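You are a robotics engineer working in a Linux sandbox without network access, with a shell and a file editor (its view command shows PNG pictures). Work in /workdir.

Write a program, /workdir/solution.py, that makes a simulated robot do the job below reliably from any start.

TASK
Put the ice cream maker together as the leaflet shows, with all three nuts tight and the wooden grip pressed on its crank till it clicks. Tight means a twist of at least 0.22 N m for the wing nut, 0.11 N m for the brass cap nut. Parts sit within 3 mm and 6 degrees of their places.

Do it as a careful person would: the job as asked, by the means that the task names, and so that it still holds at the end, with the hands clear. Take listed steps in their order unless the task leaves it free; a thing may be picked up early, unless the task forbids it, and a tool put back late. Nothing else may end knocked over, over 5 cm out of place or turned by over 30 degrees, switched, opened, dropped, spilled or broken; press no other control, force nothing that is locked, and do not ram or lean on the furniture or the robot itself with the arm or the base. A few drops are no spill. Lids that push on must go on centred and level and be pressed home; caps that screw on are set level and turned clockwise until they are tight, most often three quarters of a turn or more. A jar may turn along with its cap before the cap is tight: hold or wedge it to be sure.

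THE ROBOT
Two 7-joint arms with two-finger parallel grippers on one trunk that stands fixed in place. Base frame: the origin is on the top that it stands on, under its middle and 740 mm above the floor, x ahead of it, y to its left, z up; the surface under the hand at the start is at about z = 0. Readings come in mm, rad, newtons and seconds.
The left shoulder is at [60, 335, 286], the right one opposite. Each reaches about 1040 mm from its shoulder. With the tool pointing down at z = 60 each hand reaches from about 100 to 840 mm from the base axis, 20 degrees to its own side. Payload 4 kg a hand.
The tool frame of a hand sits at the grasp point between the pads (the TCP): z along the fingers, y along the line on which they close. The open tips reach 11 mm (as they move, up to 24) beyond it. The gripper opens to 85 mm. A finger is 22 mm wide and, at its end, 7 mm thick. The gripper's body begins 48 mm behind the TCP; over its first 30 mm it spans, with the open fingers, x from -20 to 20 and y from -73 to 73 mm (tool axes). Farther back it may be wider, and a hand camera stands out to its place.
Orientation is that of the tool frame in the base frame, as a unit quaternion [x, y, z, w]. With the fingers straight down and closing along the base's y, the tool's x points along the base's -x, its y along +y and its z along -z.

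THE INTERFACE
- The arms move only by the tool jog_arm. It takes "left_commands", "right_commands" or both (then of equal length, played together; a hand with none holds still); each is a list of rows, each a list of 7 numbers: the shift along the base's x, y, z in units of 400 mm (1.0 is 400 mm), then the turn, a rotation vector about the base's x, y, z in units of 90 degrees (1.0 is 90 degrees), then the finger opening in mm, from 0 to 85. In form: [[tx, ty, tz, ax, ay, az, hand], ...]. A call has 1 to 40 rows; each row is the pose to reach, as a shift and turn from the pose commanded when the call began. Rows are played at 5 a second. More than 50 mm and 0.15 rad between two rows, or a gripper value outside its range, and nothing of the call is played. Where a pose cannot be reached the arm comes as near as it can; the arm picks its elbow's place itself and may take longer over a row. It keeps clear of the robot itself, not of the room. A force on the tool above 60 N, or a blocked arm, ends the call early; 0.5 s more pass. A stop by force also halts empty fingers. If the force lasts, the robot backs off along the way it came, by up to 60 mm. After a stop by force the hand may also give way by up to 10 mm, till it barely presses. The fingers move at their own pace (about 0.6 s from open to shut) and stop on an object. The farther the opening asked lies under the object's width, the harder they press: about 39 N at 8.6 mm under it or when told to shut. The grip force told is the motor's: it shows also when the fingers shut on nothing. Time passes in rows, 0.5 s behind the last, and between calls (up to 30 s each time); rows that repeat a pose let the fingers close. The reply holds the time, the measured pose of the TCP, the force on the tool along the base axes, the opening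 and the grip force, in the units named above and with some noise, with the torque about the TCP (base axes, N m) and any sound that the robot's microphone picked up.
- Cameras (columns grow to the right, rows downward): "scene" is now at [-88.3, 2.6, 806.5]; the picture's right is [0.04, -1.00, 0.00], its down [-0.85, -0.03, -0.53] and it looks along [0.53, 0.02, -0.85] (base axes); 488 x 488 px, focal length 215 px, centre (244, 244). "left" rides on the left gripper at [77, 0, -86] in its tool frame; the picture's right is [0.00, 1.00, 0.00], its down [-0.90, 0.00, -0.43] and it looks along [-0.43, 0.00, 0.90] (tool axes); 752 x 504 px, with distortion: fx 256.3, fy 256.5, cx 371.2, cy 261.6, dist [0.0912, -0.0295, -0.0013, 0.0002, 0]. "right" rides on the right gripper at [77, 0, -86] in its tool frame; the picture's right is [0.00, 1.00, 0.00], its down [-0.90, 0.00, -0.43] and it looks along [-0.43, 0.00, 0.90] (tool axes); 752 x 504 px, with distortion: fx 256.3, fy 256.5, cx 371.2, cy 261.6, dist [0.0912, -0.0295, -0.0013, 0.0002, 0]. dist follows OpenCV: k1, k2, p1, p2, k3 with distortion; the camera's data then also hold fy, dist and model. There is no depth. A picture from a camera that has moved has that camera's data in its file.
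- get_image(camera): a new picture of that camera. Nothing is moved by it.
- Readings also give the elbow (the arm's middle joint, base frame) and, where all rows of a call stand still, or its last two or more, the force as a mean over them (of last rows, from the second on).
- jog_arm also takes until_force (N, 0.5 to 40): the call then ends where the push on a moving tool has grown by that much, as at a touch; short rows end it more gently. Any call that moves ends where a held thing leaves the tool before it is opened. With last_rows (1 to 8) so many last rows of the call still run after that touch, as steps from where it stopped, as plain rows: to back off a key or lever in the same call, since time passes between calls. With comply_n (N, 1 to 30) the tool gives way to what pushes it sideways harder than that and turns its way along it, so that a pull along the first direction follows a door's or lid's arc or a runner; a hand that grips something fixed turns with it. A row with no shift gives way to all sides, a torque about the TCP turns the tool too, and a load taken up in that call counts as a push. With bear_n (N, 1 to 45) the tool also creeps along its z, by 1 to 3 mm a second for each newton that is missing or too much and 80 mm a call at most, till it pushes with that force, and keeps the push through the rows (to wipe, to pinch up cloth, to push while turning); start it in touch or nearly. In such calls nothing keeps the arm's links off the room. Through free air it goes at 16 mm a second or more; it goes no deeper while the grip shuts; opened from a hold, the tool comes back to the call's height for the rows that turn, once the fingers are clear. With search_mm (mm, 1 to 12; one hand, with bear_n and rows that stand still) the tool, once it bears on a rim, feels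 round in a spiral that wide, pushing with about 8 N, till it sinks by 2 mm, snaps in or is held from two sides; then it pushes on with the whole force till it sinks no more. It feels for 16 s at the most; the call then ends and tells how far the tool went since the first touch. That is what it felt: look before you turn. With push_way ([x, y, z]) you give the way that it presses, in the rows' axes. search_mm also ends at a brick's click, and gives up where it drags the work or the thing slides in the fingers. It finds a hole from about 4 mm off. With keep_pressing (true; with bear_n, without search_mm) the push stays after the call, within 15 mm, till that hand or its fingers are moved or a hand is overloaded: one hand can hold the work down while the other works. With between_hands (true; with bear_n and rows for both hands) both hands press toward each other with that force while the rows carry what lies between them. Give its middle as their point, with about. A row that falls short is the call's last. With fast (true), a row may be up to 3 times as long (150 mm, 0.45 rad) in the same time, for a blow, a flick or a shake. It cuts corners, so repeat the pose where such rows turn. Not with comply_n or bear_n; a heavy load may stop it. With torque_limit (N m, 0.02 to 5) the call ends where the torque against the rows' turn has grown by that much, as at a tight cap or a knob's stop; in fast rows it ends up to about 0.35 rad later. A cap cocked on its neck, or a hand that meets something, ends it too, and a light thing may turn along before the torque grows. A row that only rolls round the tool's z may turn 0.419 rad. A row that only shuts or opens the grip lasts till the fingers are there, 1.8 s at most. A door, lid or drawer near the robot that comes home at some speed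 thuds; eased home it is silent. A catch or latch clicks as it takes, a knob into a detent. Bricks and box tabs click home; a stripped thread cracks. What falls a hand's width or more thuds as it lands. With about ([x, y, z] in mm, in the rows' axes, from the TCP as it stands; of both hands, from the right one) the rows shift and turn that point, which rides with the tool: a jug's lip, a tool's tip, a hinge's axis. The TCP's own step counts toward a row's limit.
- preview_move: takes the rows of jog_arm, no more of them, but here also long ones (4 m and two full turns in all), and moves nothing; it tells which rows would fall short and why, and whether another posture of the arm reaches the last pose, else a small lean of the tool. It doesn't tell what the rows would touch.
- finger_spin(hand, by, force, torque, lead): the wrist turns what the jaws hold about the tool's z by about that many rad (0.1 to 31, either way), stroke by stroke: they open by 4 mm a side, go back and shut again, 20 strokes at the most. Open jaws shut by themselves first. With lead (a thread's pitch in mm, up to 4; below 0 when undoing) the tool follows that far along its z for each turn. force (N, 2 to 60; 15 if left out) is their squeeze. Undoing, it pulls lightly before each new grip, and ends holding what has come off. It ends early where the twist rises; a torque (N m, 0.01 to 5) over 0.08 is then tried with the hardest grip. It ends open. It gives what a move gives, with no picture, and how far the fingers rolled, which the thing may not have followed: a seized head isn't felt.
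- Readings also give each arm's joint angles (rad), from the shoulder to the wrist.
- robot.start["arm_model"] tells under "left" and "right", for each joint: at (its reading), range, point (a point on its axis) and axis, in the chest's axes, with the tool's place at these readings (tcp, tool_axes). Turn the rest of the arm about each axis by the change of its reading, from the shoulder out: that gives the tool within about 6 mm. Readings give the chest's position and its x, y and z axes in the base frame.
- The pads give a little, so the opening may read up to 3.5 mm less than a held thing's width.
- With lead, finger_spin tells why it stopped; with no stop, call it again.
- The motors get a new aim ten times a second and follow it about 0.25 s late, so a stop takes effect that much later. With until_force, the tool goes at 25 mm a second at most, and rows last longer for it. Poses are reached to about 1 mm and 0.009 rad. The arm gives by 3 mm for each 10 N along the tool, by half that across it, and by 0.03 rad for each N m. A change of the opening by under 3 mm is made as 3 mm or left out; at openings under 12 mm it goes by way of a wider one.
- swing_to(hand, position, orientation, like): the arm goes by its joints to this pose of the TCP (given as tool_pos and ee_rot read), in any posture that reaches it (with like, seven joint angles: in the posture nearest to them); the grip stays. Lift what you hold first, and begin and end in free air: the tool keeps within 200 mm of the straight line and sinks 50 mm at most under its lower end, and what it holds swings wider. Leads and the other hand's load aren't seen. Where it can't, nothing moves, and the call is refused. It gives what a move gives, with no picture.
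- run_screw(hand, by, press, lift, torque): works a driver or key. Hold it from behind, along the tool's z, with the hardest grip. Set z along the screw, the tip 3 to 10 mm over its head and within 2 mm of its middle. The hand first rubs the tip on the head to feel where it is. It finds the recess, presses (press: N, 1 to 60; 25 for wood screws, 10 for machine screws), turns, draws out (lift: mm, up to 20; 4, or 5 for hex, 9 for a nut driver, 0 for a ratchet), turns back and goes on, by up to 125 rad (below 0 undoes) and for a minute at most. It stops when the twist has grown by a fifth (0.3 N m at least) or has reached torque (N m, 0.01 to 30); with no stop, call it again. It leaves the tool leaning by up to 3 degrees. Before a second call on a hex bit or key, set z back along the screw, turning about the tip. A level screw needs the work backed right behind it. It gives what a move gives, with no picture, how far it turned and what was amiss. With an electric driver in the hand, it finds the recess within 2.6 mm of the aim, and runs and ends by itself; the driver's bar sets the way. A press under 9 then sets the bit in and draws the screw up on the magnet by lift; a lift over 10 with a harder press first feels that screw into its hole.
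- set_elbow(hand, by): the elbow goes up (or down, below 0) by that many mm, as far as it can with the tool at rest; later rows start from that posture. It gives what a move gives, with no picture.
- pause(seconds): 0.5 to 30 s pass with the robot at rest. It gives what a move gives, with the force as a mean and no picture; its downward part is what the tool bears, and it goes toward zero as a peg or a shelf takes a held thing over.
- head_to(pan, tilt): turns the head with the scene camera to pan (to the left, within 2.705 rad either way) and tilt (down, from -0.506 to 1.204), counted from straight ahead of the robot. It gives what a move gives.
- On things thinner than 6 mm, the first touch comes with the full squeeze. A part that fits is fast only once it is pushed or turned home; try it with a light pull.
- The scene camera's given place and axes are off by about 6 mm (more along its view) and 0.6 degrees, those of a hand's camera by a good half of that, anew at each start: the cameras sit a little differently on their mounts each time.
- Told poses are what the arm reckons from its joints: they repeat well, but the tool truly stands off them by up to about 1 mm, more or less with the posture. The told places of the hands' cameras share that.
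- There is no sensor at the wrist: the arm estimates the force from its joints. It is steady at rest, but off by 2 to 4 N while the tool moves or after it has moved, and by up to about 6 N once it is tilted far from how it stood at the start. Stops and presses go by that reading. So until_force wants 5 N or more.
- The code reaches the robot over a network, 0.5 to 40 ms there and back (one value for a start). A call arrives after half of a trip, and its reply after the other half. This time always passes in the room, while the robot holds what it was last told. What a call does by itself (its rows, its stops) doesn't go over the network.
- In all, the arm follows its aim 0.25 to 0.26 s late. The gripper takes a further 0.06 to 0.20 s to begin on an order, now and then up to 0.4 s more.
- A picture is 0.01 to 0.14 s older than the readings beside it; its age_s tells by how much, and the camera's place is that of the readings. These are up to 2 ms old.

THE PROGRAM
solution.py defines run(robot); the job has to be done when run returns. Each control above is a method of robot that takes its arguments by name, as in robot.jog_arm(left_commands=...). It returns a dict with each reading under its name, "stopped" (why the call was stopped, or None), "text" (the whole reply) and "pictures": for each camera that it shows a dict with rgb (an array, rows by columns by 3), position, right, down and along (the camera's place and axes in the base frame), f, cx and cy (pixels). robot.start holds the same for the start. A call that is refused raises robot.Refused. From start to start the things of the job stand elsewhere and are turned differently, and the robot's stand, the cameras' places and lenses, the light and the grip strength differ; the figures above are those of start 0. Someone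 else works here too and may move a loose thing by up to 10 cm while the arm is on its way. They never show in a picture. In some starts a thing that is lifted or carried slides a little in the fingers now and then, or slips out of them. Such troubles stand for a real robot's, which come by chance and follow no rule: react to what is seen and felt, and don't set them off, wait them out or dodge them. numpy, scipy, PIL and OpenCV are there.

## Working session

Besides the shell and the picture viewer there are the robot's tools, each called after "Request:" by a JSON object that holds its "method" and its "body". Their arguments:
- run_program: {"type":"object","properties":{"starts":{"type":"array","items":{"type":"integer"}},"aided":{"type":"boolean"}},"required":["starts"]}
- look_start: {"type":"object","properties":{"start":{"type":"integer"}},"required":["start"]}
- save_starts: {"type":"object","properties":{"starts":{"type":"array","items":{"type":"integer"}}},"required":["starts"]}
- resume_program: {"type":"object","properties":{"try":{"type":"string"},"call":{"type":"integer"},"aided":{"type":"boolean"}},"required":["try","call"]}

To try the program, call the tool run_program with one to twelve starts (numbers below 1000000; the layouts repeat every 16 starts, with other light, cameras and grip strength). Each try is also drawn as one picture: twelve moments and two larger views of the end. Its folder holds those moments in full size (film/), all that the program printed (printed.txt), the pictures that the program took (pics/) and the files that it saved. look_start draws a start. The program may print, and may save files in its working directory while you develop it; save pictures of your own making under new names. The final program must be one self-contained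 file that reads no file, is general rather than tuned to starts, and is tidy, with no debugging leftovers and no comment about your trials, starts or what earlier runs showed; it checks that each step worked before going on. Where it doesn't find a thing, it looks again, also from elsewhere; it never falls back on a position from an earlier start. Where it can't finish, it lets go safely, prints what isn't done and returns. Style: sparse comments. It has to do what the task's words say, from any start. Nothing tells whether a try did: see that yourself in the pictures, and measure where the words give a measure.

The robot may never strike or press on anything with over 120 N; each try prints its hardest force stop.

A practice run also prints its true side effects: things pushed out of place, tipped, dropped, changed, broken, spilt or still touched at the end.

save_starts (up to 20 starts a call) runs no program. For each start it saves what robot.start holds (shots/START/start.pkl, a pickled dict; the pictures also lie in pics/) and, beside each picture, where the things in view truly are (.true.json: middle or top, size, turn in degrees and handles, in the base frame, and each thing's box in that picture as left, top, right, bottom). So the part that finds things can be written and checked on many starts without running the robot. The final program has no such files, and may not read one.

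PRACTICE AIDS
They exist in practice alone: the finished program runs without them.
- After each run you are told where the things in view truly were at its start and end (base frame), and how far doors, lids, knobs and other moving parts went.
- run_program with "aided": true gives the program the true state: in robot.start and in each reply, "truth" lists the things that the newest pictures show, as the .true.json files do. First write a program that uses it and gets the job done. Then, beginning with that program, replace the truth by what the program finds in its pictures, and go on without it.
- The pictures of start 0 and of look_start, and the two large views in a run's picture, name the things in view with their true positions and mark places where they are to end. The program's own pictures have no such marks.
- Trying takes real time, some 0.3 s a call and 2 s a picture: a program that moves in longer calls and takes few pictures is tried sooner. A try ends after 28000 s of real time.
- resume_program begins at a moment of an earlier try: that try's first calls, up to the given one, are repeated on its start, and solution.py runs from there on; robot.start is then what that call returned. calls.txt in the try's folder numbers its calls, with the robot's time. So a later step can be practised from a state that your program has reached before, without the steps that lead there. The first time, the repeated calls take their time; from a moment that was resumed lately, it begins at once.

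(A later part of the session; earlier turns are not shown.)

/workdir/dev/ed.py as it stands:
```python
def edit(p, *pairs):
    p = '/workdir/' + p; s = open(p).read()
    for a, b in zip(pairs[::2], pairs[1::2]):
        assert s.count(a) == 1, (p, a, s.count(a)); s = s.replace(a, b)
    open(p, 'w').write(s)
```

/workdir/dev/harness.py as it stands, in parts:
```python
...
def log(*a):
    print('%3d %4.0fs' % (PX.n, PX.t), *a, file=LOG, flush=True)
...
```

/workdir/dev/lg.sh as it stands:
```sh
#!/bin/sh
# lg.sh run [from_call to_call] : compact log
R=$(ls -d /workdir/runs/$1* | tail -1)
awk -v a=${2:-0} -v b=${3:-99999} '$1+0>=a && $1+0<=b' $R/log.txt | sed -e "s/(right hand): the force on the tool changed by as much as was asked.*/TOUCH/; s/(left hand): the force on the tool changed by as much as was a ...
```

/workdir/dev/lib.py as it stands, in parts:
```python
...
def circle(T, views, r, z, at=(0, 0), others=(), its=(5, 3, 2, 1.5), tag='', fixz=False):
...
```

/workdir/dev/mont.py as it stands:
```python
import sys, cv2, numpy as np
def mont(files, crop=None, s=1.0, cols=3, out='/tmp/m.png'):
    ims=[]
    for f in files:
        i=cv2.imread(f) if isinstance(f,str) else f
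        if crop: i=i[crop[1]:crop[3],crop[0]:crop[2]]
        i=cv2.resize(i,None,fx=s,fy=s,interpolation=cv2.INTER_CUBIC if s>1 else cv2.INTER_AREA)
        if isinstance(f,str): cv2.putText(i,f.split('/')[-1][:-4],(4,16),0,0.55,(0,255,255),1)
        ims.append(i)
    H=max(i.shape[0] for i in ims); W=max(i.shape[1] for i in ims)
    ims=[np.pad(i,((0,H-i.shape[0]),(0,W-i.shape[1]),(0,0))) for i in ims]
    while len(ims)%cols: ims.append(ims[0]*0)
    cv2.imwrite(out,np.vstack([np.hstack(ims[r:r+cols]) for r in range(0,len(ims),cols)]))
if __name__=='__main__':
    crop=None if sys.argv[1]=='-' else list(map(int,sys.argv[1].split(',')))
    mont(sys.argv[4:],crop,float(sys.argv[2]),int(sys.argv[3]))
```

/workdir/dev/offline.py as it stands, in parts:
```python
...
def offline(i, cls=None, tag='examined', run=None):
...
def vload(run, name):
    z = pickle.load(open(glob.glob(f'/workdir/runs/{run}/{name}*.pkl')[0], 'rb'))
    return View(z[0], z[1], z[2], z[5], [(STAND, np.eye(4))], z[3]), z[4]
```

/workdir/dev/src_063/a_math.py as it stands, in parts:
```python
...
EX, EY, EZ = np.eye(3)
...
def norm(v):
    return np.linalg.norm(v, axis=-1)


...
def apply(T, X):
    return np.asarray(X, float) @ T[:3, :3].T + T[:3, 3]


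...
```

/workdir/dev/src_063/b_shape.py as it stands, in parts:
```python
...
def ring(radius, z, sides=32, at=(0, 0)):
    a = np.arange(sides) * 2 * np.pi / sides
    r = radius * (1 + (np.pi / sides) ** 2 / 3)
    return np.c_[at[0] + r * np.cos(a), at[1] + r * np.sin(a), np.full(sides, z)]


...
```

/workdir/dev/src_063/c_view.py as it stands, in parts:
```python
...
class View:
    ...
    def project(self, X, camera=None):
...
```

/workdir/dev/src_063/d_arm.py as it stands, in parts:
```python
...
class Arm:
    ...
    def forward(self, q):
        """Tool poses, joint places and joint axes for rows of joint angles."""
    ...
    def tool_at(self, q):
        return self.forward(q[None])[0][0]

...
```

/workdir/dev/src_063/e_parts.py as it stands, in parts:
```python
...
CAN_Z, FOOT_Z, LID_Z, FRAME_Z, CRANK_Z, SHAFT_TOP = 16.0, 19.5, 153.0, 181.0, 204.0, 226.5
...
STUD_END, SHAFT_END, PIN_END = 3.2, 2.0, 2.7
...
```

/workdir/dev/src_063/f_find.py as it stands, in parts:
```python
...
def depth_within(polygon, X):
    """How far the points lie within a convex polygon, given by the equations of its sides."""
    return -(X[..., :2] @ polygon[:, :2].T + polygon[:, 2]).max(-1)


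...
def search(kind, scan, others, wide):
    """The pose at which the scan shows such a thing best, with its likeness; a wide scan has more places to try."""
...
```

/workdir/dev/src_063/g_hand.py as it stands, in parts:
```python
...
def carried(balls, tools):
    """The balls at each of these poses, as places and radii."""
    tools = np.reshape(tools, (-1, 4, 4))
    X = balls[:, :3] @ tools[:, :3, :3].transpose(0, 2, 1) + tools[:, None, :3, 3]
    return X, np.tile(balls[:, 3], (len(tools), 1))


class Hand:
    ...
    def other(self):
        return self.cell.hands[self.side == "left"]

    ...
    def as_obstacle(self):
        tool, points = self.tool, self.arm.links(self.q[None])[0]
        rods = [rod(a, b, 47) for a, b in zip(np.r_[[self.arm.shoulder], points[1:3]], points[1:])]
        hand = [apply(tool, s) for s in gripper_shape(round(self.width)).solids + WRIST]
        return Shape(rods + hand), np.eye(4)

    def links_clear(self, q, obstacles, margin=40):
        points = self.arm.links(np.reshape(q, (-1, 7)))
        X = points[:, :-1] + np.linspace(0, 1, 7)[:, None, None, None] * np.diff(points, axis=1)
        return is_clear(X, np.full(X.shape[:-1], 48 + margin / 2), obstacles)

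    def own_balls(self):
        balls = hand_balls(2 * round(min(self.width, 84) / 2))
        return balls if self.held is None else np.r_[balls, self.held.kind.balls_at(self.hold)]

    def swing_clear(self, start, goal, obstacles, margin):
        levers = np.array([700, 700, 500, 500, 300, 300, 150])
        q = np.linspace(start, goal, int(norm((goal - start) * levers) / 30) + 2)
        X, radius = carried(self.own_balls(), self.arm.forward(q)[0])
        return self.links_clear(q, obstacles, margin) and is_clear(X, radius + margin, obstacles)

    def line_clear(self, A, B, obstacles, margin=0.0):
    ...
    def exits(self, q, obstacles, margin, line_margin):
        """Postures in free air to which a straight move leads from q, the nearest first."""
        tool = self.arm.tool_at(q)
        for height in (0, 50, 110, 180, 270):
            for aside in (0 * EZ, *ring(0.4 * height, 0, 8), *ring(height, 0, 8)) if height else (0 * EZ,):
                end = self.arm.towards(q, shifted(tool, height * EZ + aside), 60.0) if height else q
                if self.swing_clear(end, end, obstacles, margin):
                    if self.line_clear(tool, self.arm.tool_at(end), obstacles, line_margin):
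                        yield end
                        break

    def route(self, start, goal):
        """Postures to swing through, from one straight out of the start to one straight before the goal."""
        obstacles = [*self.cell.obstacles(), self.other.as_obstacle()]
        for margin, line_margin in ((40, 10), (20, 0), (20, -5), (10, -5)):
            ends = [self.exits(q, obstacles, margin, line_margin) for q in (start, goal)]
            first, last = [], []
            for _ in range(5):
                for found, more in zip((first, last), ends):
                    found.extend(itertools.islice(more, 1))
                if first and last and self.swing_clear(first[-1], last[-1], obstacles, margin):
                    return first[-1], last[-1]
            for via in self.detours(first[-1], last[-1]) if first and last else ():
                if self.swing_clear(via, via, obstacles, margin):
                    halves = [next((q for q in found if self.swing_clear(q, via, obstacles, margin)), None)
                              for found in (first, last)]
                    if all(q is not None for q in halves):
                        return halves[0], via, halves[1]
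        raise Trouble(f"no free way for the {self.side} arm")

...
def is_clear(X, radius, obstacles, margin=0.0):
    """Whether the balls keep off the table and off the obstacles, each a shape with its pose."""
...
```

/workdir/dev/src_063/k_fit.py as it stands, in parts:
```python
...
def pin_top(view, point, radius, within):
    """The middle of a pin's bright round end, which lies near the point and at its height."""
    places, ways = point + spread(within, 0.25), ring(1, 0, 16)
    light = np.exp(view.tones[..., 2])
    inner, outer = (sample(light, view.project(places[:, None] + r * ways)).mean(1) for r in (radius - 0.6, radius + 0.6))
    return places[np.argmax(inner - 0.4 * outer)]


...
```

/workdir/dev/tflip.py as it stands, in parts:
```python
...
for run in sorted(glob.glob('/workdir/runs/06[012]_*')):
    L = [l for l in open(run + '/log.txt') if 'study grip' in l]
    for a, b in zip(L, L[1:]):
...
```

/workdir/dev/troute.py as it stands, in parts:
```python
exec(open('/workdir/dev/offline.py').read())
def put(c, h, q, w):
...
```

```bash
cd /workdir && python3 - <<'E'
exec(open('dev/ed.py').read())
edit('src/g_hand.py', '''        """Postures to swing through, from one straight out of the start to one straight before the goal."""
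        obstacles = [*self.cell.obstacles(), self.other.as_obstacle()]
        for margin, line_margin in ((40, 10), (20, 0), (20, -5), (10, -5)):
            ends = [self.exits(q, obstacles, margin, line_margin) for q in (start, goal)]
            first, last = [], []
            for _ in range(5):
                for found, more in zip((first, last), ends):
                    found.extend(itertools.islice(more, 1))
                if first and last and self.swing_clear(first[-1], last[-1], obstacles, margin):
                    return first[-1], last[-1]
''', '''        """The lowest postures to swing through, from one straight out of the start to one straight before the goal."""
        def heights(pair):
            return sorted((round(self.arm.tool_at(q)[2, 3]) for q in pair), reverse=True)

        obstacles = [*self.cell.obstacles(), self.other.as_obstacle()]
        for margin, line_margin in ((40, 10), (20, 0), (20, -5), (10, -5)):
            first, last = (list(self.exits(q, obstacles, margin, line_margin)) for q in (start, goal))
            for pair in sorted(itertools.product(first, last), key=heights):
                if self.swing_clear(*pair, obstacles, margin):
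                    return pair
''', '''(0, 50, 110, 180, 270)''', '''(0, 50, 110, 170, 220, 270)''')
E
time sh dev/both.sh dev/troute.py
```

```text
0 ca msm +57 d284 L569|da msm +50 d116 L529|li msm +50 d294 L498|fr msm +50 d215 L526|wi sm +50 d134 L495|wi msm +50 d110 L568|cr msm +50 d208 L486|ca msm +50 d64 L528|gr sm +50 d141 L419
1 ca msm +57 d299 L515|da msm +170 d76 L1005|li msm +50 d292 L500|fr sm +50 d186 L508|wi msm +50 d209 L609|wi msm +50 d230 L396|cr msm +50 d188 L468|ca msm +50 d91 L483|gr sm +50 d179 L427
2 ca msm +55 d316 L495|da msm +50 d25 L876|li msm +50 d289 L513|fr sm +50 d187 L505|wi msm +50 d220 L653|wi msm +50 d233 L397|cr msm +50 d177 L430|ca msm +50 d75 L517|gr sm +50 d185 L421
3 ca msm +58 d259 L525|da msm +60 d-53 L993|li msm +50 d271 L515|fr msm +50 d193 L603|wi sm +50 d74 L419|wi sm +50 d127 L747|cr msm +50 d176 L434|ca msm +63 d83 L560|gr msm +50 d182 L440
4 ca msm +50 d207 L635|da msm +110 d249 L764|li msm +50 d301 L504|fr msm +50 d164 L636|wi msm +50 d229 L441|wi sm +50 d293 L469|cr msm +50 d178 L585|ca msm +50 d119 L500|gr msm +50 d235 L592
5 ca msm +57 d241 L540|da msm +50 d67 L1006|li msm +50 d268 L494|fr msm +50 d142 L569|wi sm +50 d148 L472|wi msm +50 d233 L393|cr msm +50 d175 L421|ca msm +50 d93 L489|gr sm +50 d179 L430
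6 ca msm +57 d287 L507|da msm +110 d218 L709|li msm +50 d270 L497|fr sm +50 d186 L503|wi msm +50 d196 L591|wi msm +50 d233 L374|cr msm +50 d176 L428|ca sm +50 d133 L611|gr sm +50 d185 L421
7 ca msm +57 d303 L479|da ms +38 d269 L584|li msm +50 d276 L529|fr sm +50 d170 L527|wi msm +50 d231 L630|wi msm +50 d244 L757|cr sm +50 d144 L446|ca msm +50 d110 L551|gr msm +50 d244 L570
8 ca msm +55 d316 L505|da msm +110 d229 L710|li msm +50 d301 L493|fr sm +50 d143 L526|wi msm +50 d235 L649|wi msm +50 d255 L392|cr msm +50 d177 L429|ca msm +50 d84 L508|gr msm +50 d251 L605
9 ca msm +55 d316 L512|da msm +110 d195 L805|li msm +50 d305 L499|fr sm +50 d187 L506|wi msm +50 d235 L649|wi msm +50 d222 L387|cr msm +50 d162 L430|ca msm +50 d130 L472|gr msm +50 d251 L605
10 ca msm +58 d283 L518|da ms +30 d165 L521|li msm +50 d268 L501|fr sm +50 d172 L533|wi sm +50 d156 L492|wi msm +50 d85 L465|cr sm +50 d174 L417|ca msm +50 d69 L532|gr sm +50 d175 L453
11 ca msm +50 d95 L479|da msm +50 d87 L709|li msm +50 d297 L502|fr msm +50 d193 L573|wi sm +50 d148 L507|wi msm +50 d106 L522|cr msm +50 d204 L490|ca sm +50 d29 L526|gr sm +50 d175 L438
12 ca ms +7 d254 L418|da msm +110 d-39 L788|li msm +50 d257 L435|fr msm +50 d179 L585|wi msm +50 d147 L508|wi msm +50 d230 L483|cr msm +50 d180 L491|ca msm +50 d95 L447|gr msm +50 d247 L708
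13 ca msm +57 d295 L478|da msm +50 d-2 L849|li msm +50 d260 L501|fr sm +50 d183 L511|wi msm +50 d230 L671|wi msm +50 d258 L381|cr msm +50 d149 L439|ca msm +50 d170 L444|gr msm +50 d247 L576
14 ca msm +57 d315 L514|da msm +110 d152 L654|li msm +50 d270 L498|fr msm +50 d188 L530|wi msm +50 d214 L585|wi msm +50 d255 L392|cr msm +50 d219 L511|ca msm +50 d137 L709|gr msm +50 d227 L496
15 ca msm +59 d306 L536|da ms +0 d249 L536|li msm +50 d270 L485|fr sm +50 d142 L556|wi msm +50 d241 L702|wi msm +50 d268 L396|cr sm +50 d137 L455|ca msm +50 d135 L465|gr sm +50 d183 L440
real	0m21.426s
user	0m40.952s
sys	0m0.703s
```

```bash
cd /workdir && python3 - <<'E'
exec(open('dev/ed.py').read())
edit('src/g_hand.py', '''        X, radius = carried(self.own_balls(), self.arm.forward(q)[0])
        return self.links_clear(q, obstacles, margin) and is_clear(X, radius + margin, obstacles)
''', '''        tools = self.arm.forward(q)[0]
        if self.held is not None and margin > 20:
            depths = depth_within(self.cell.table, (tools @ self.hold)[:, :3] @ np.r_[self.held.kind.shape.middle, 1])
            if depths.min() < min(100, depths[0], depths[-1]) - 10:
                return False
        X, radius = carried(self.own_balls(), tools)
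        return self.links_clear(q, obstacles, margin) and is_clear(X, radius + margin, obstacles)
''')
E
time sh dev/both.sh dev/troute.py | cut -c1-250
```

```text
0 ca msm +57 d284 L569|da msm +50 d116 L529|li msm +50 d294 L498|fr msm +50 d215 L526|wi sm +50 d134 L495|wi msm +50 d110 L568|cr msm +50 d208 L486|ca msm +50 d64 L528|gr sm +50 d141 L419
1 ca msm +57 d299 L515|da msm +170 d76 L1005|li msm +50 d292 L500|fr sm +50 d186 L508|wi msm +50 d209 L609|wi msm +50 d230 L396|cr msm +50 d188 L468|ca msm +50 d91 L483|gr sm +50 d179 L427
2 ca msm +55 d316 L495|da mss +72 d69 L888|li msm +50 d289 L513|fr sm +50 d187 L505|wi msm +50 d220 L653|wi msm +50 d233 L397|cr msm +50 d177 L430|ca msm +50 d75 L517|gr sm +50 d185 L421
3 ca msm +58 d259 L525|da mss +488 d-247 L1800|li msm +50 d271 L515|fr msm +50 d193 L603|wi sm +50 d74 L419|wi sm +50 d127 L747|cr msm +50 d176 L434|ca msm +63 d83 L560|gr msm +50 d182 L440
4 ca msm +50 d207 L635|da msm +110 d249 L764|li msm +50 d301 L504|fr msm +50 d164 L636|wi msm +50 d229 L441|wi sm +50 d293 L469|cr msm +50 d178 L585|ca msm +50 d119 L500|gr msm +50 d235 L592
5 ca msm +57 d241 L540|da mss +0 d97 L823|li msm +50 d268 L494|fr msm +50 d142 L569|wi sm +50 d148 L472|wi msm +50 d233 L393|cr msm +50 d175 L421|ca msm +50 d93 L489|gr sm +50 d179 L430
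6 ca msm +57 d287 L507|da msm +110 d218 L709|li msm +50 d270 L497|fr sm +50 d186 L503|wi msm +50 d196 L591|wi msm +50 d233 L374|cr msm +50 d176 L428|ca sm +50 d133 L611|gr sm +50 d185 L421
7 ca msm +57 d303 L479|da ms +38 d269 L584|li msm +50 d276 L529|fr sm +50 d170 L527|wi msm +50 d231 L630|wi msm +50 d244 L757|cr sm +50 d144 L446|ca msm +50 d110 L551|gr msm +50 d244 L570
8 ca msm +55 d316 L505|da msm +110 d229 L710|li msm +50 d301 L493|fr sm +50 d143 L526|wi msm +50 d235 L649|wi msm +50 d255 L392|cr msm +50 d177 L429|ca msm +50 d84 L508|gr msm +50 d251 L605
9 ca msm +55 d316 L512|da msm +110 d195 L805|li msm +50 d305 L499|fr sm +50 d187 L506|wi msm +50 d235 L649|wi msm +50 d222 L387|cr msm +50 d162 L430|ca msm +50 d130 L472|gr msm +50 d251 L605
10 ca msm +58 d283 L518|da ms +30 d165 L521|li msm +50 d268 L501|fr sm +50 d172 L533|wi sm +50 d156 L492|wi msm +50 d85 L465|cr sm +50 d174 L417|ca msm +50 d69 L532|gr sm +50 d175 L453
11 ca msm +50 d95 L479|da mss +28 d108 L544|li msm +50 d297 L502|fr msm +50 d193 L573|wi sm +50 d148 L507|wi msm +50 d106 L522|cr msm +50 d204 L490|ca sm +50 d29 L526|gr sm +50 d175 L438
12 ca ms +7 d254 L418|da msm +110 d-39 L788|li msm +50 d257 L435|fr msm +50 d179 L585|wi msm +50 d147 L508|wi msm +50 d230 L483|cr msm +50 d180 L491|ca msm +50 d95 L447|gr msm +50 d247 L708
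13 ca msm +57 d295 L478|da mssm +50 d42 L930|li msm +50 d260 L501|fr sm +50 d183 L511|wi msm +50 d230 L671|wi msm +50 d258 L381|cr msm +50 d149 L439|ca msm +50 d170 L444|gr msm +50 d247 L576
14 ca msm +57 d315 L514|da msm +110 d152 L654|li msm +50 d270 L498|fr msm +50 d188 L530|wi msm +50 d214 L585|wi msm +50 d255 L392|cr msm +50 d219 L511|ca msm +50 d137 L709|gr msm +50 d227 L496
15 ca msm +59 d306 L536|da ms +0 d249 L536|li msm +50 d270 L485|fr sm +50 d142 L556|wi msm +50 d241 L702|wi msm +50 d268 L396|cr sm +50 d137 L455|ca msm +50 d135 L465|gr sm +50 d183 L440
real	0m21.301s
user	0m41.561s
sys	0m0.648s
```

```bash
cd /workdir && python3 - <<'E'
exec(open('dev/ed.py').read())
edit('src/g_hand.py', '''        tools = self.arm.forward(q)[0]
        if self.held is not None and margin > 20:
            depths = depth_within(self.cell.table, (tools @ self.hold)[:, :3] @ np.r_[self.held.kind.shape.middle, 1])
            if depths.min() < min(100, depths[0], depths[-1]) - 10:
                return False
        X, radius = carried(self.own_balls(), tools)
        return self.links_clear(q, obstacles, margin) and is_clear(X, radius + margin, obstacles)
''', '''        tools = self.arm.forward(q)[0]
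        if self.held is not None and margin > 30 and not self.over_table(tools):
            return False
        X, radius = carried(self.own_balls(), tools)
        return self.links_clear(q, obstacles, margin) and is_clear(X, radius + margin, obstacles)

    def over_table(self, tools):
        """Whether the held part keeps away from the table's edge at these poses, or at least gets no nearer."""
        middles = (np.r_[[self.tool], tools] @ self.hold)[:, :3] @ np.r_[self.held.kind.shape.middle, 1]
        depths = depth_within(self.cell.table, middles)
        return depths.min() > min(depths[0] - 10, 60)
''', '''((40, 10), (20, 0), (20, -5), (10, -5))''', '''((40, 10), (30, 10), (20, 0), (20, -5), (10, -5))''')
E
time sh dev/both.sh dev/troute.py | cut -d'|' -f2,8 | paste - - 
```

```text
da msm +50 d116 L529|ca msm +50 d64 L528	da msm +170 d76 L1005|ca msm +50 d91 L483
da msm +50 d76 L971|ca msm +50 d75 L517	da ms +0 d-53 L879|ca msm +63 d83 L560
da msm +110 d249 L764|ca msm +50 d119 L500	da msm +50 d67 L1006|ca msm +50 d93 L489
da msm +110 d218 L709|ca sm +50 d133 L611	da ms +38 d269 L584|ca msm +50 d110 L551
da msm +110 d229 L710|ca msm +50 d84 L508	da msm +110 d195 L805|ca msm +50 d130 L472
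da ms +30 d165 L521|ca msm +50 d69 L532	da msm +50 d87 L709|ca sm +50 d29 L526
da msm +170 d66 L738|ca msm +50 d95 L447	da mssm +50 d42 L930|ca msm +50 d170 L444
da msm +110 d152 L654|ca msm +50 d137 L709	da ms +0 d249 L536|ca msm +50 d135 L465
real	0m22.349s
user	0m43.005s
sys	0m0.639s
```

```bash
cd /workdir && X='xxxx' W=200 sh dev/lg.sh 063_start230 60 300 | grep -v "free ->" | cut -c1-190
```

```text
 61 179s check_hold -> . can pinch at [ 0.2 -0.6 12.9] axis [ 0.003 0.01 -1. ] w 3.2 sup 0.92 
 61 179s locate pail -> True [381. -28.4 0. ] z[-0.001 0. 1. ] yaw -45.0 sup 0.96 like 0.88 
 61 179s find_pail -> None [381. -28.4 0. ] z[-0.001 0. 1. ] yaw -45.0 
 63 192s jog_arm r {'until_force': 10} [427.7, -41.3, 184.5] F [1.5, -0.5, -0.2] Mz -0.07 w 3.2 
 67 199s jog_arm r uf7 [428.3, -41.0, 163.8] F [1.3, -0.8, 0.4] Mz 0.11 w 3.2 row 18 TOUCH
 67 199s feed -> [381. -28.4 16. ] z[-0.001 0. 1. ] yaw 165.0 held at [381. -28.6 15.9] z[0.001 0.002 1. ] yaw 164.7 
 71 203s locate can -> True [380.2 -28.8 16. ] z[-0.001 -0.001 1. ] yaw 164.7 sup 0.95 like 0.92 
 71 203s STATE s1 call 71
 71 203s ===== 2 putting the dasher in
 77 219s study dasher -> [1] [513.7 172.2 33.3] z[-0.868 -0.496 -0.002] yaw -60.1 like 0.79 
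 82 229s study dasher -> [2] [513.1 172. 33. ] z[-0.869 -0.494 0.002] yaw -60.5 like 0.78 0.72 
 82 229s plan dasher -> [5] right cost 14.7 lean 30/30 pinch [ 0. 0. 136.] w10 at [ 0. 0. 12.9] [115. 236.8 41. ] z[ 0.966 -0.259 0. ] yaw 75.0 (1.7s)
 89 241s close_in dasher -> True low -0.8 
 90 243s jog_arm r uf8 [392.5, 109.4, 43.2] F [2.2, 0.2, 3.0] Mz 0.09 w 29.6 
 94 247s check_hold -> . dasher pinch at [ 0.7 0.1 13. ] axis [-1. 0.003 -0.01 ] w 9.6 sup 0.91 (1.5s)
 94 247s pick dasher -> True (1.8s)
 97 253s check_hold -> . dasher pinch at [ 0.7 0.2 13.2] axis [-1. 0.002 -0.01 ] w 9.6 sup 0.89 
 99 258s jog_arm r uf8 [226.3, 178.3, 61.9] F [1.9, 1.4, 2.4] Mz 0.01 w 9.6 
100 260s jog_arm r uf6 [226.2, 177.4, 51.5] F [1.8, 0.4, 0.3] Mz 0.11 w 9.6 
108 276s study dasher -> [1] [162.1 300. 41.1] z[ 0.501 -0.865 -0.001] yaw 30.1 like 0.73 
112 288s study dasher -> [2] [162.5 298.5 41. ] z[ 0.5 -0.866 0. ] yaw 30.0 like 0.73 0.87 
112 288s plan dasher -> [5] right cost 7.5 lean 0/-0 pinch [ 0. 0. 152.] w10 at [ 0. -0. 12.9] [115. 236.8 41. ] z[ 0.966 -0.259 0. ] yaw 75.0 
119 305s close_in dasher -> True low 0.0 
120 308s jog_arm r uf8 [238.9, 166.3, 54.7] F [1.9, -1.0, 1.5] Mz 0.04 w 29.6 
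124 312s check_hold -> . dasher pinch at [-0.8 0. 13.6] axis [ 1. 0.003 -0.018] w 9.6 sup 0.79 (1.9s)
124 312s pick dasher -> True (2.1s)
127 317s check_hold -> . dasher pinch at [-1.1 0.2 13.6] axis [ 1. 0.002 -0.022] w 9.6 sup 0.78 
129 320s jog_arm r uf8 [263.7, 197.7, 65.0] F [1.2, -0.5, 1.3] Mz 0.04 w 9.6 
130 323s jog_arm r uf6 [262.8, 197.2, 53.9] F [1.6, -0.6, 2.2] Mz 0.02 w 9.6 
138 334s study dasher -> [1] [112.1 236.5 41.2] z[ 0.965 -0.263 -0.001] yaw 74.8 like 0.72 
143 346s study dasher -> [2] [114.2 236. 41. ] z[ 0.965 -0.264 0.002] yaw 74.6 like 0.68 0.85 
143 346s plan dasher -> [5] left cost 3.5 lean 30/0 pinch [ 0. 0. 167.] w10 at [ 0. 0. 11.9] final 
151 362s close_in dasher -> True low -0.2 
152 365s jog_arm l uf8 [280.7, 191.2, 51.8] F [0.7, 1.1, -1.0] Mz 0.12 w 30.1 
156 369s check_hold -> . dasher pinch at [ 0.2 -0.1 12.5] axis [-0.863 0. -0.505] w 9.9 sup 0.92 
156 369s pick dasher -> True 
162 381s check_hold -> . dasher pinch at [ 0.4 -0.3 12.6] axis [-0.865 -0.002 -0.502] w 9.9 sup 0.91 
162 381s locate pail -> True [382.7 -28.9 0.1] z[ 0.001 -0.001 1. ] yaw -44.9 sup 0.87 like 0.80 
162 381s find_pail -> None [382.7 -28.9 0.1] z[ 0.001 -0.001 1. ] yaw -44.9 
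162 381s locate can -> True [381.2 -29.3 16. ] z[ 0.001 -0.002 1. ] yaw 164.9 sup 0.88 like 0.73 
164 387s jog_arm l {'until_force': 10} [370.6, -29.7, 338.0] F [1.4, 3.0, 0.0] Mz -0.35 w 9.9 
168 393s jog_arm l uf7 [370.4, -29.0, 305.6] F [-0.5, 1.8, -0.2] Mz -0.25 w 9.9 
168 393s feed -> [381.2 -29.4 19.6] z[ 0.001 -0.001 1. ] yaw 45.1 held at [380.7 -29.4 131.9] z[0.003 0. 1. ] yaw 45.0 
169 394s jog_arm l {'until_force': 10} [370.5, -28.9, 308.2] F [0.7, 2.3, 0.0] Mz -0.45 w 9.9 
173 402s jog_arm l uf7 [370.4, -28.7, 210.5] F [0.8, 2.4, -0.2] Mz -0.26 w 9.9 
173 402s feed -> [381.2 -29.4 19.6] z[ 0.001 -0.001 1. ] yaw 45.1 held at [381. -29.4 36.8] z[0.001 0.002 1. ] yaw 44.7 
174 403s jog_arm l {'until_force': 10} [370.2, -29.8, 211.5] F [1.3, 2.8, -1.2] Mz -0.45 w 9.9 
176 407s jog_arm l uf7 [371.0, -29.2, 193.3] F [0.9, 2.8, 3.2] Mz -0.39 w 9.9 row 15 TOUCH
176 407s feed -> [381.2 -29.4 19.6] z[ 0.001 -0.001 1. ] yaw 45.1 held at [381.8 -30.2 19.6] z[-0. 0.004 1. ] yaw 45.2 
180 411s locate dasher -> True [382.8 -31. 19.6] z[ 0.069 -0.014 0.998] yaw 45.4 sup 0.75 like 0.34 
180 411s STATE s2 call 180
180 411s ===== 3 pressing the lid on
186 428s study lid -> [1] [ 568.7 -152.1 8.1] z[-0. 0.002 1. ] yaw -179.2 like 0.91 
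191 435s study lid -> [2] [ 568.8 -152.2 8.4] z[0.003 0.007 1. ] yaw -179.2 like 0.92 0.94 
191 435s plan lid -> [5] right cost 0.6 lean 0/-0 pinch [ 0. 0. 19.] w29 at [ 0. 0. 17.6] final (2.5s)
202 474s close_in lid -> True low 0.6 
203 477s jog_arm r uf8 [568.1, -152.1, 45.4] F [2.0, -1.8, 2.0] Mz 0.08 w 49.3 
207 481s check_hold -> . lid pinch at [ 0.3 -0.1 17.4] axis [ 0.011 0.001 -1. ] w 29.6 sup 0.89 
207 481s pick lid -> True 
213 502s check_hold -> . lid pinch at [ 0.2 0. 17.3] axis [ 0.007 -0.001 -1. ] w 29.6 sup 0.93 
213 502s locate pail -> True [381.1 -28.5 0.2] z[0.002 0.002 1. ] yaw -45.1 sup 0.95 like 0.79 
213 502s find_pail -> None [381.1 -28.5 0.2] z[0.002 0.002 1. ] yaw -45.1 
213 502s locate can -> True [380.8 -29.2 16.1] z[0.001 0.001 1. ] yaw 164.7 sup 0.93 like 0.81 
213 502s locate dasher -> True [377.1 -31.5 19.5] z[0.002 0.026 1. ] yaw 43.9 sup 0.82 like 0.69 
215 508s jog_arm r {'until_force': 10} [378.2, -25.7, 268.9] F [1.7, -1.1, 1.8] Mz 0.03 w 29.6 
219 514s jog_arm r uf7 [378.9, -25.8, 255.3] F [1.2, -0.5, 0.3] Mz 0.09 w 29.6 row 10 TOUCH
222 516s check_hold -> . lid pinch at [ 0.2 0. 17.1] axis [-0.066 0.008 -0.998] w 29.6 sup 0.92 
223 517s jog_arm r {'until_force': 10} [379.5, -26.7, 270.0] F [1.5, -0.3, -0.9] Mz 0.06 w 29.6 
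225 520s jog_arm r uf7 [379.3, -25.8, 254.9] F [1.6, -1.2, 0.4] Mz 0.07 w 29.6 row 10 TOUCH
227 522s jog_arm r {'until_force': 10} [374.6, -26.2, 268.6] F [3.6, -0.5, -0.5] Mz -0.01 w 29.6 
230 527s jog_arm r uf7 [375.0, -26.1, 254.4] F [2.1, -1.5, 1.8] Mz 0.06 w 29.6 row 11 TOUCH
232 529s jog_arm r {'until_force': 10} [377.9, -24.4, 269.0] F [0.4, -0.9, -0.5] Mz 0.06 w 29.6 
236 535s jog_arm r uf7 [378.1, -24.0, 254.2] F [1.5, -1.1, 2.5] Mz 0.08 w 29.1 row 11 TOUCH
239 536s check_hold -> . lid pinch at [ 0.3 0. 17. ] axis [-0.198 0.024 -0.98 ] w 29.1 sup 0.91 
240 538s jog_arm r {'until_force': 10} [374.0, -28.3, 269.0] F [1.8, 0.0, 0.4] Mz -0.04 w 29.1 
242 542s jog_arm r uf7 [373.4, -28.7, 255.0] F [2.1, 0.6, 1.3] Mz 0.17 w 29.1 row 10 TOUCH
244 544s jog_arm r {'until_force': 10} [373.2, -24.4, 268.3] F [1.7, -0.7, -0.8] Mz 0.2 w 29.1 
246 547s jog_arm r uf7 [373.9, -23.7, 255.1] F [2.8, -0.2, 0.9] Mz 0.15 w 29.1 row 10 TOUCH
248 549s jog_arm r {'until_force': 10} [376.1, -28.6, 269.1] F [1.2, 0.4, -1.1] Mz 0.02 w 29.1 
250 553s jog_arm r uf7 [376.2, -28.4, 255.2] F [1.6, -0.3, 1.0] Mz 0.07 w 29.1 row 10 TOUCH
251 554s feed TROUBLE the lid does not go in
251 554s !!!!! TROUBLE the lid does not go in
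254 556s check_hold -> . lid pinch at [ 0.4 -0. 16.9] axis [-0.198 0.021 -0.98 ] w 29.1 sup 0.91 
260 570s check_hold -> . lid pinch at [ 0.1 -0. 16.8] axis [-0.207 0.018 -0.978] w 29.1 sup 0.88 
262 574s jog_arm r uf8 [216.4, 213.4, 53.0] F [3.2, -0.8, 2.1] Mz 0.17 w 29.1 
263 576s jog_arm r uf6 [217.0, 212.8, 44.2] F [1.5, -1.8, 4.5] Mz 0.14 w 29.1 
271 588s study pail -> [1] [380.2 -29.1 0.1] z[0.001 0. 1. ] yaw -45.1 like 0.90 
274 594s study pail -> [2] [380.4 -29. 0.3] z[0.002 0.003 1. ] yaw -45.1 like 0.89 0.83 
274 594s locate pail -> True [380.7 -28. 0.2] z[0.002 0.001 1. ] yaw -44.9 sup 0.92 like 0.81 
274 594s find_pail -> None [380.7 -28. 0.2] z[0.002 0.001 1. ] yaw -44.9 
278 622s study lid -> [1] [213.9 209.4 8.1] z[ 0.003 -0. 1. ] yaw 0.3 like 0.78 
283 629s study lid -> [2] [214.9 209.2 8.3] z[ 0.005 -0.004 1. ] yaw 0.3 like 0.79 0.89 
283 629s plan lid -> [5] right cost 0.7 lean 0/0 pinch [ 0. 0. 19.] w29 at [ 0. 0. 17.6] final (2.9s)
296 665s close_in lid -> True low 0.3 
297 668s jog_arm r uf8 [214.4, 208.5, 45.6] F [2.1, -0.8, 1.7] Mz -0.03 w 49.3 
```

```bash
cd /workdir && X='xxxx' W=200 sh dev/lg.sh 063_start230 300 340 | grep -v "free ->" | cut -c1-190; cd runs/063_start230; python3 ../../dev/mont.py - 0.9 3 v180_loc_dasher.jpg v213_loc_dasher.jpg v3[01]*_loc_dasher.jpg; sed -n '/^DASHER/,/^$/p' ../../src/e_parts.py; grep -n "dasher_kind =" -A3 ../../src/e_parts.py
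```

```text
301 672s check_hold -> . lid pinch at [ 1.3 0.1 17.1] axis [-0.015 -0. -1. ] w 27.5 sup 0.91 
301 672s pick lid -> True 
307 680s check_hold -> . lid pinch at [ 1.6 0.3 17.1] axis [-0.009 0.004 -1. ] w 27.5 sup 0.91 
307 680s find_pail -> None [380.5 -29.1 0. ] z[0.002 0.001 1. ] yaw -44.9 
307 680s locate can -> True [379.2 -29.4 16. ] z[ 0.002 -0.001 1. ] yaw 164.8 sup 0.95 like 0.89 
307 680s locate dasher -> True [376.1 -32.4 19.5] z[0.002 0.026 1. ] yaw 43.7 sup 0.85 like 0.74 
309 686s jog_arm r {'until_force': 10} [375.2, -26.2, 268.6] F [2.2, -1.5, 1.7] Mz 0.1 w 27.5 
313 692s jog_arm r uf7 [375.6, -26.1, 256.0] F [1.8, -0.4, 1.8] Mz 0.1 w 27.5 row 10 TOUCH
316 694s check_hold -> . lid pinch at [ 1.7 0.1 17. ] axis [-0.012 -0. -1. ] w 27.5 sup 0.91 
317 695s jog_arm r {'until_force': 10} [377.8, -25.6, 268.7] F [1.2, -1.9, -1.5] Mz 0.05 w 27.5 
319 698s jog_arm r uf7 [378.0, -26.4, 256.1] F [2.8, -1.4, 3.1] Mz 0.11 w 27.5 row 9 TOUCH
321 700s jog_arm r {'until_force': 10} [372.7, -26.1, 268.9] F [3.5, -2.5, -0.4] Mz -0.04 w 27.5 
325 706s jog_arm r uf7 [373.3, -26.0, 256.0] F [1.7, -1.3, 1.7] Mz 0.05 w 27.5 row 10 TOUCH
327 708s jog_arm r {'until_force': 10} [376.1, -24.2, 268.8] F [0.2, -0.9, -0.4] Mz 0.12 w 27.5 
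331 713s jog_arm r uf7 [376.8, -23.4, 256.1] F [2.5, -0.7, 1.8] Mz 0.02 w 27.5 row 10 TOUCH
334 715s check_hold -> . lid pinch at [ 1.7 0.1 17. ] axis [-0.013 -0.001 -1. ] w 27.5 sup 0.91 
335 717s jog_arm r {'until_force': 10} [374.0, -28.7, 268.9] F [2.3, -0.7, -0.1] Mz -0.08 w 27.5 
339 724s jog_arm r uf7 [373.7, -28.2, 233.4] F [2.2, -1.0, 0.5] Mz 0.06 w 27.5 
339 724s feed -> [375.3 -29.1 153. ] z[0.002 0.001 1. ] yaw 15.1 held at [374.8 -29.2 197.4] z[0.003 0.006 1. ] yaw 14.7 
DASHER = Shape([lathe((1.5, 0), (3.5, 3), (3.5, 10), sides=12), lathe((5, 10), (5, 184.5), sides=16),
                box(-3.8, 3.8, -3.8, 3.8, 184.5, 196.5),
                lathe((2.8, 196.5), (2.8, 207), sides=12),
                *[box(-43, 43, -1.5, 1.5, z - 3, z + 3) for z in (13.5, 48.3, 83.3)],
                *[box(-2, 2, -38, 38, z - 3, z + 3) for z in (14, 115.7)],
                *[box(-2.7, 2.7, y - 3.5, y + 3.5, 12, 119) for y in (-40.5, 40.5)]])
LID = Shape([lathe((47.3, 0), (47.3, 8), sides=48), lathe((53, 8), (53, 11), sides=48), lathe((14.5, 11), (14.5, 26))],
            [ring(5.5, 26)])
FRAME = Shape([box(-102, 102, -11, 11, 0, 10), lathe((17.5, 0), (17.5, 22)),
               *both_sides(lathe((15, 0), (15, 11), at=(STUD_X, 0)))],
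              [ring(5.5, 22), *both_sides(ring(4.6, 11, at=(STUD_X, 0)))])
WING_NUT = Shape([lathe((8.5, 0), (8.5, 15), sides=24),
                  *both_sides(plate([(8, 2.5), (10.5, 2.8), (19.4, 16.3), (18, 24), (11.2, 23), (8, 15.5)], 1.7))],
                 [ring(4, 15, 16)], [ring(4, 0, 16)])
CRANK = Shape([box(-11, 11, -11, 11, 0, 12), box(11, 75, -8, 8, 0, 8), lathe((4, 8), (4, 33), (3, 36), sides=16, at=(65, 0))],
              [np.array([(4.3, 4.3, 12), (-4.3, 4.3, 12), (-4.3, -4.3, 12), (4.3, -4.3, 12)])])
CAP_NUT = Shape([lathe((11.85, 0), (11.85, 14), (11.5, 16.2), (6.3, 19.1), (0.1, 20.5))],
                [ring(11.5, 16.2)], [ring(3.6, 0, 16)])
GRIP = Shape([lathe((10, 0), (10, 30)), lathe(*[(13.3 * np.cos(a), 38 + 13.3 * np.sin(a)) for a in np.arange(-48, 54, 14.4) * DEG])],
             [ring(8, 48.6)], [ring(4.5, 0, 16)])
SLAB = box(-120, 120, -150, 150, 0, 8)
LABEL = np.array([(-42, -149, 8), (42, -149, 8), (42, -136, 8), (-42, -136, 8)], float)
CAN_BOARD = Shape([SLAB, lathe((40, 8), (40, 19), at=(0, -74))], [LABEL])
FRAME_BOARD = Shape([SLAB, box(-114, -61, -76, -64, 8, 18), box(-114, -61, 64, 76, 8, 18)], [LABEL])
LEAFLET = Shape([np.r_[box(-210, 210, -96, -94, 0, 1), box(-210, 210, 54, 56, 264, 265)],
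                 box(-210, 210, -94, 96, 0, 2)])

177:dasher_kind = Kind(
178-    "dasher", DASHER,
179-    {"steel": np.r_[on_axis(*range(10, 200, 20)), grid([-36, 36], [0], [13.5, 48.3, 83.3])],
180-     "beech": grid([0], [-41, 41], [25, 50, 75, 105])},
```

View /tmp/m.png

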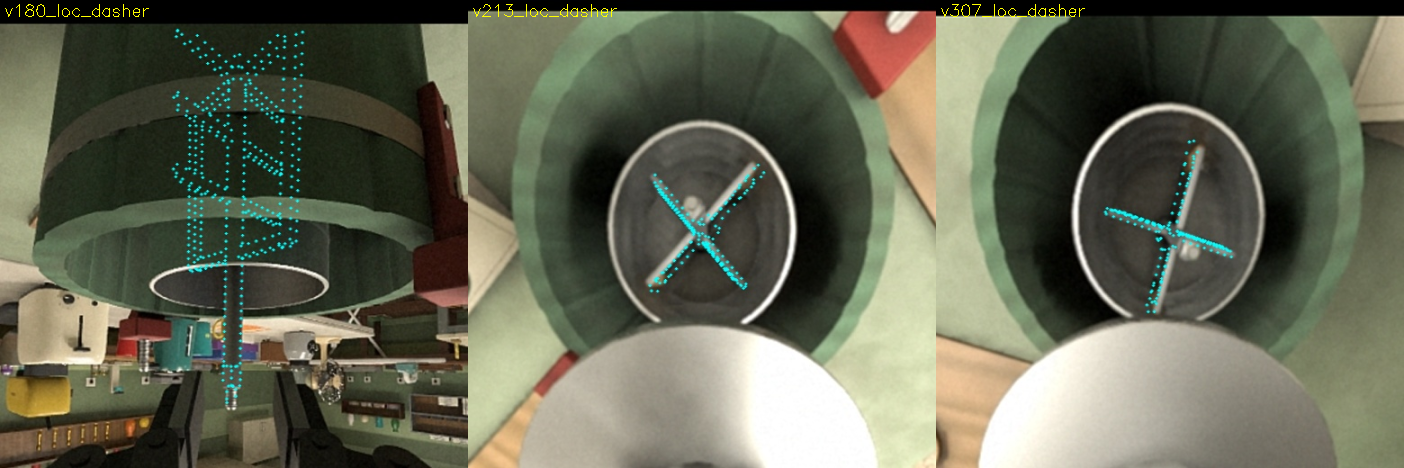

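```bash
cd /workdir && grep -n "SHAFT_END" src/e_parts.py && cat > dev/tshaft.py <<'E'
exec(open('/workdir/dev/offline.py').read())
import re
ims = []
for run in sorted(glob.glob('/workdir/runs/0[56]*_start*')):
    if not os.path.exists(run + '/log.txt'): continue
    L = open(run + '/log.txt').read()
    if '===== 3' not in L: continue
    L = L.split('===== 3')[1].split('=====')[0]
    for m in re.finditer(r'(\d+) +\d+s locate can -> True \[ *(\S+) +(\S+) .*\n *\d+ +\d+s locate dasher -> (\w+)', L):
        n = int(m[1]); f = glob.glob(run + '/v%03d_loc_dasher.pkl' % n)
        if not f: continue
        v, Ts = vload(run.split('/')[-1], 'v%03d_loc_dasher' % n)
        rest = L[m.end():].split('feed')[0]; touches = rest.count('TOUCH')
        fed = re.search(r'feed -> \[ *(\S+) +(\S+)', L[m.end():].split('locate dasher')[0])
        can = np.array([float(m[2]), float(m[3]), SHAFT_TOP]); top = apply(Ts[0], (SHAFT_TOP - FOOT_Z) * EZ)
        p = shaft_end(v, can) if 'shaft_end' in globals() else pin_top(v, can, SHAFT_END, 17)
        print(run[-12:], n, 'fit', (top - can)[:2].round(1), 'pin', (p - can)[:2].round(1), 'diff %.1f' % norm((top - p)[:2]), 'touches', touches, 'fed', fed and (np.array([float(fed[1]), float(fed[2])]) - can[:2]).round(1))
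        c = v.project(can); s = 3; M = np.array([[s, 0, 120 - s * c[0]], [0, s, 120 - s * c[1]]])
        im = cv2.warpAffine(v.rgb[..., ::-1], M, (240, 240), flags=cv2.INTER_CUBIC)
        for X, col in ((top, (255, 255, 0)), (p, (255, 0, 255))):
            for u in v.project(X + ring(3.6, 0, 12)) @ M[:, :2].T + M[:, 2]: cv2.circle(im, tuple((u * 16).astype(int).tolist()), 14, col, -1, cv2.LINE_AA, 4)
        cv2.putText(im, run[-12:].replace('start', '') + ' t%d' % touches, (2, 14), 0, 0.45, (0, 255, 255), 1); ims.append(im)
ims = ims[-42:]
while len(ims) % 7: ims.append(ims[0] * 0)
cv2.imwrite('/tmp/m.png', np.vstack([np.hstack(ims[k:k + 7]) for k in range(0, len(ims), 7)]))
E
python3 dev/tshaft.py
```

```text
218:STUD_END, SHAFT_END, PIN_END = 3.2, 2.0, 2.7
056_start101 145 fit [0.2 0.5] pin [0.  0.2] diff 0.4 touches 0 fed [0.2 0.5]
056_start102 202 fit [-9.  -7.6] pin [-9.8 -7.7] diff 0.7 touches 0 fed [-9.  -7.6]
056_start104 181 fit [-10.4   0.8] pin [-9.2 -0.8] diff 1.9 touches 0 fed [-10.4   0.8]
056_start107 147 fit [-12.2   4.8] pin [-7.8  4.5] diff 4.5 touches 0 fed [-12.2   4.8]
056_start108 150 fit [1.2 4.7] pin [1.2 3.8] diff 0.9 touches 0 fed [1.2 4.7]
057_start113 147 fit [ -3.5 -11.3] pin [-0.5 -9.2] diff 3.7 touches 0 fed [ -3.5 -11.3]
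057_start114 148 fit [1.5 2.2] pin [4.5 6. ] diff 4.8 touches 0 fed [1.5 2.2]
057_start119 177 fit [-8.8  8.3] pin [-10.    7.8] diff 1.3 touches 0 fed [-8.8  8.3]
057_start123 201 fit [3.8 9.9] pin [ 4.2 11.2] diff 1.4 touches 0 fed [3.8 9.9]
057_start125 148 fit [ 1.9 -8.2] pin [ 0.2 -8.2] diff 1.6 touches 0 fed [ 1.9 -8.2]
057_start126 156 fit [2.9 0.8] pin [0.  0.5] diff 3.0 touches 0 fed [2.9 0.8]
059_start129 266 fit [-10.    5.4] pin [-5.8  6.2] diff 4.3 touches 0 fed [-10.    5.4]
059_start131 212 fit [13.1 -2.8] pin [12.5 -3.8] diff 1.1 touches 0 fed [13.1 -2.8]
059_start133 270 fit [13.3  4.6] pin [13.8  4.2] diff 0.6 touches 0 fed [13.3  4.6]
059_start134 249 fit [-6.8  0.3] pin [-8.2  0.8] diff 1.5 touches 0 fed [-6.8  0.3]
059_start136 249 fit [-0.2  0.1] pin [-0.2 -0.2] diff 0.3 touches 0 fed [-0.2  0.1]
060_start196 295 fit [-10.9   3.3] pin [-8.5  4. ] diff 2.5 touches 0 fed [-10.9   3.3]
060_start201 176 fit [  3.6 -10.3] pin [  3.8 -12.8] diff 2.4 touches 0 fed [  3.6 -10.3]
060_start202 152 fit [ 8.6 11.7] pin [ 5.8 12.5] diff 2.9 touches 0 fed [ 8.6 11.7]
060_start208 153 fit [-4.  10.9] pin [3.8 9.8] diff 7.8 touches 0 fed [-4.  10.9]
060_start211 154 fit [-2.5 11.8] pin [-0.5 14.2] diff 3.1 touches 0 fed [-2.5 11.8]
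061_start212 200 fit [14.  -0.4] pin [13.  -3.5] diff 3.2 touches 0 fed [14.  -0.4]
061_start213 149 fit [-12.3   5.3] pin [-8.5  8. ] diff 4.6 touches 0 fed [-12.3   5.3]
061_start214 221 fit [  4.8 -11.4] pin [ 5.  -7.8] diff 3.6 touches 0 fed [  4.8 -11.4]
061_start216 185 fit [12.5  3. ] pin [13.2  5.5] diff 2.6 touches 0 fed [12.5  3. ]
061_start220 148 fit [-5.4  8.5] pin [-6.  10.5] diff 2.0 touches 0 fed [-5.4  8.5]
061_start223 185 fit [-6.6  8.1] pin [-7.5 10.2] diff 2.3 touches 0 fed [-6.6  8.1]
063_start228 143 fit [10.9  8.7] pin [10.   6.5] diff 2.3 touches 0 fed [8.5 8.7]
063_start230 213 fit [-3.3  3. ] pin [-13.8   9. ] diff 12.1 touches 0 fed None
063_start230 307 fit [-2.7  2.4] pin [-9.  -3.2] diff 8.5 touches 0 fed [-3.9  0.3]
063_start234 268 fit [10.3  7. ] pin [9.5 7.2] diff 0.9 touches 0 fed [10.3  7. ]
063_start235 162 fit [-0.7  0.5] pin [3.2 1.5] diff 4.0 touches 0 fed [-0.7  0.5]
063_start237 145 fit [-5.7 -4.2] pin [-5. -6.] diff 1.9 touches 0 fed [-5.7 -4.2]
```

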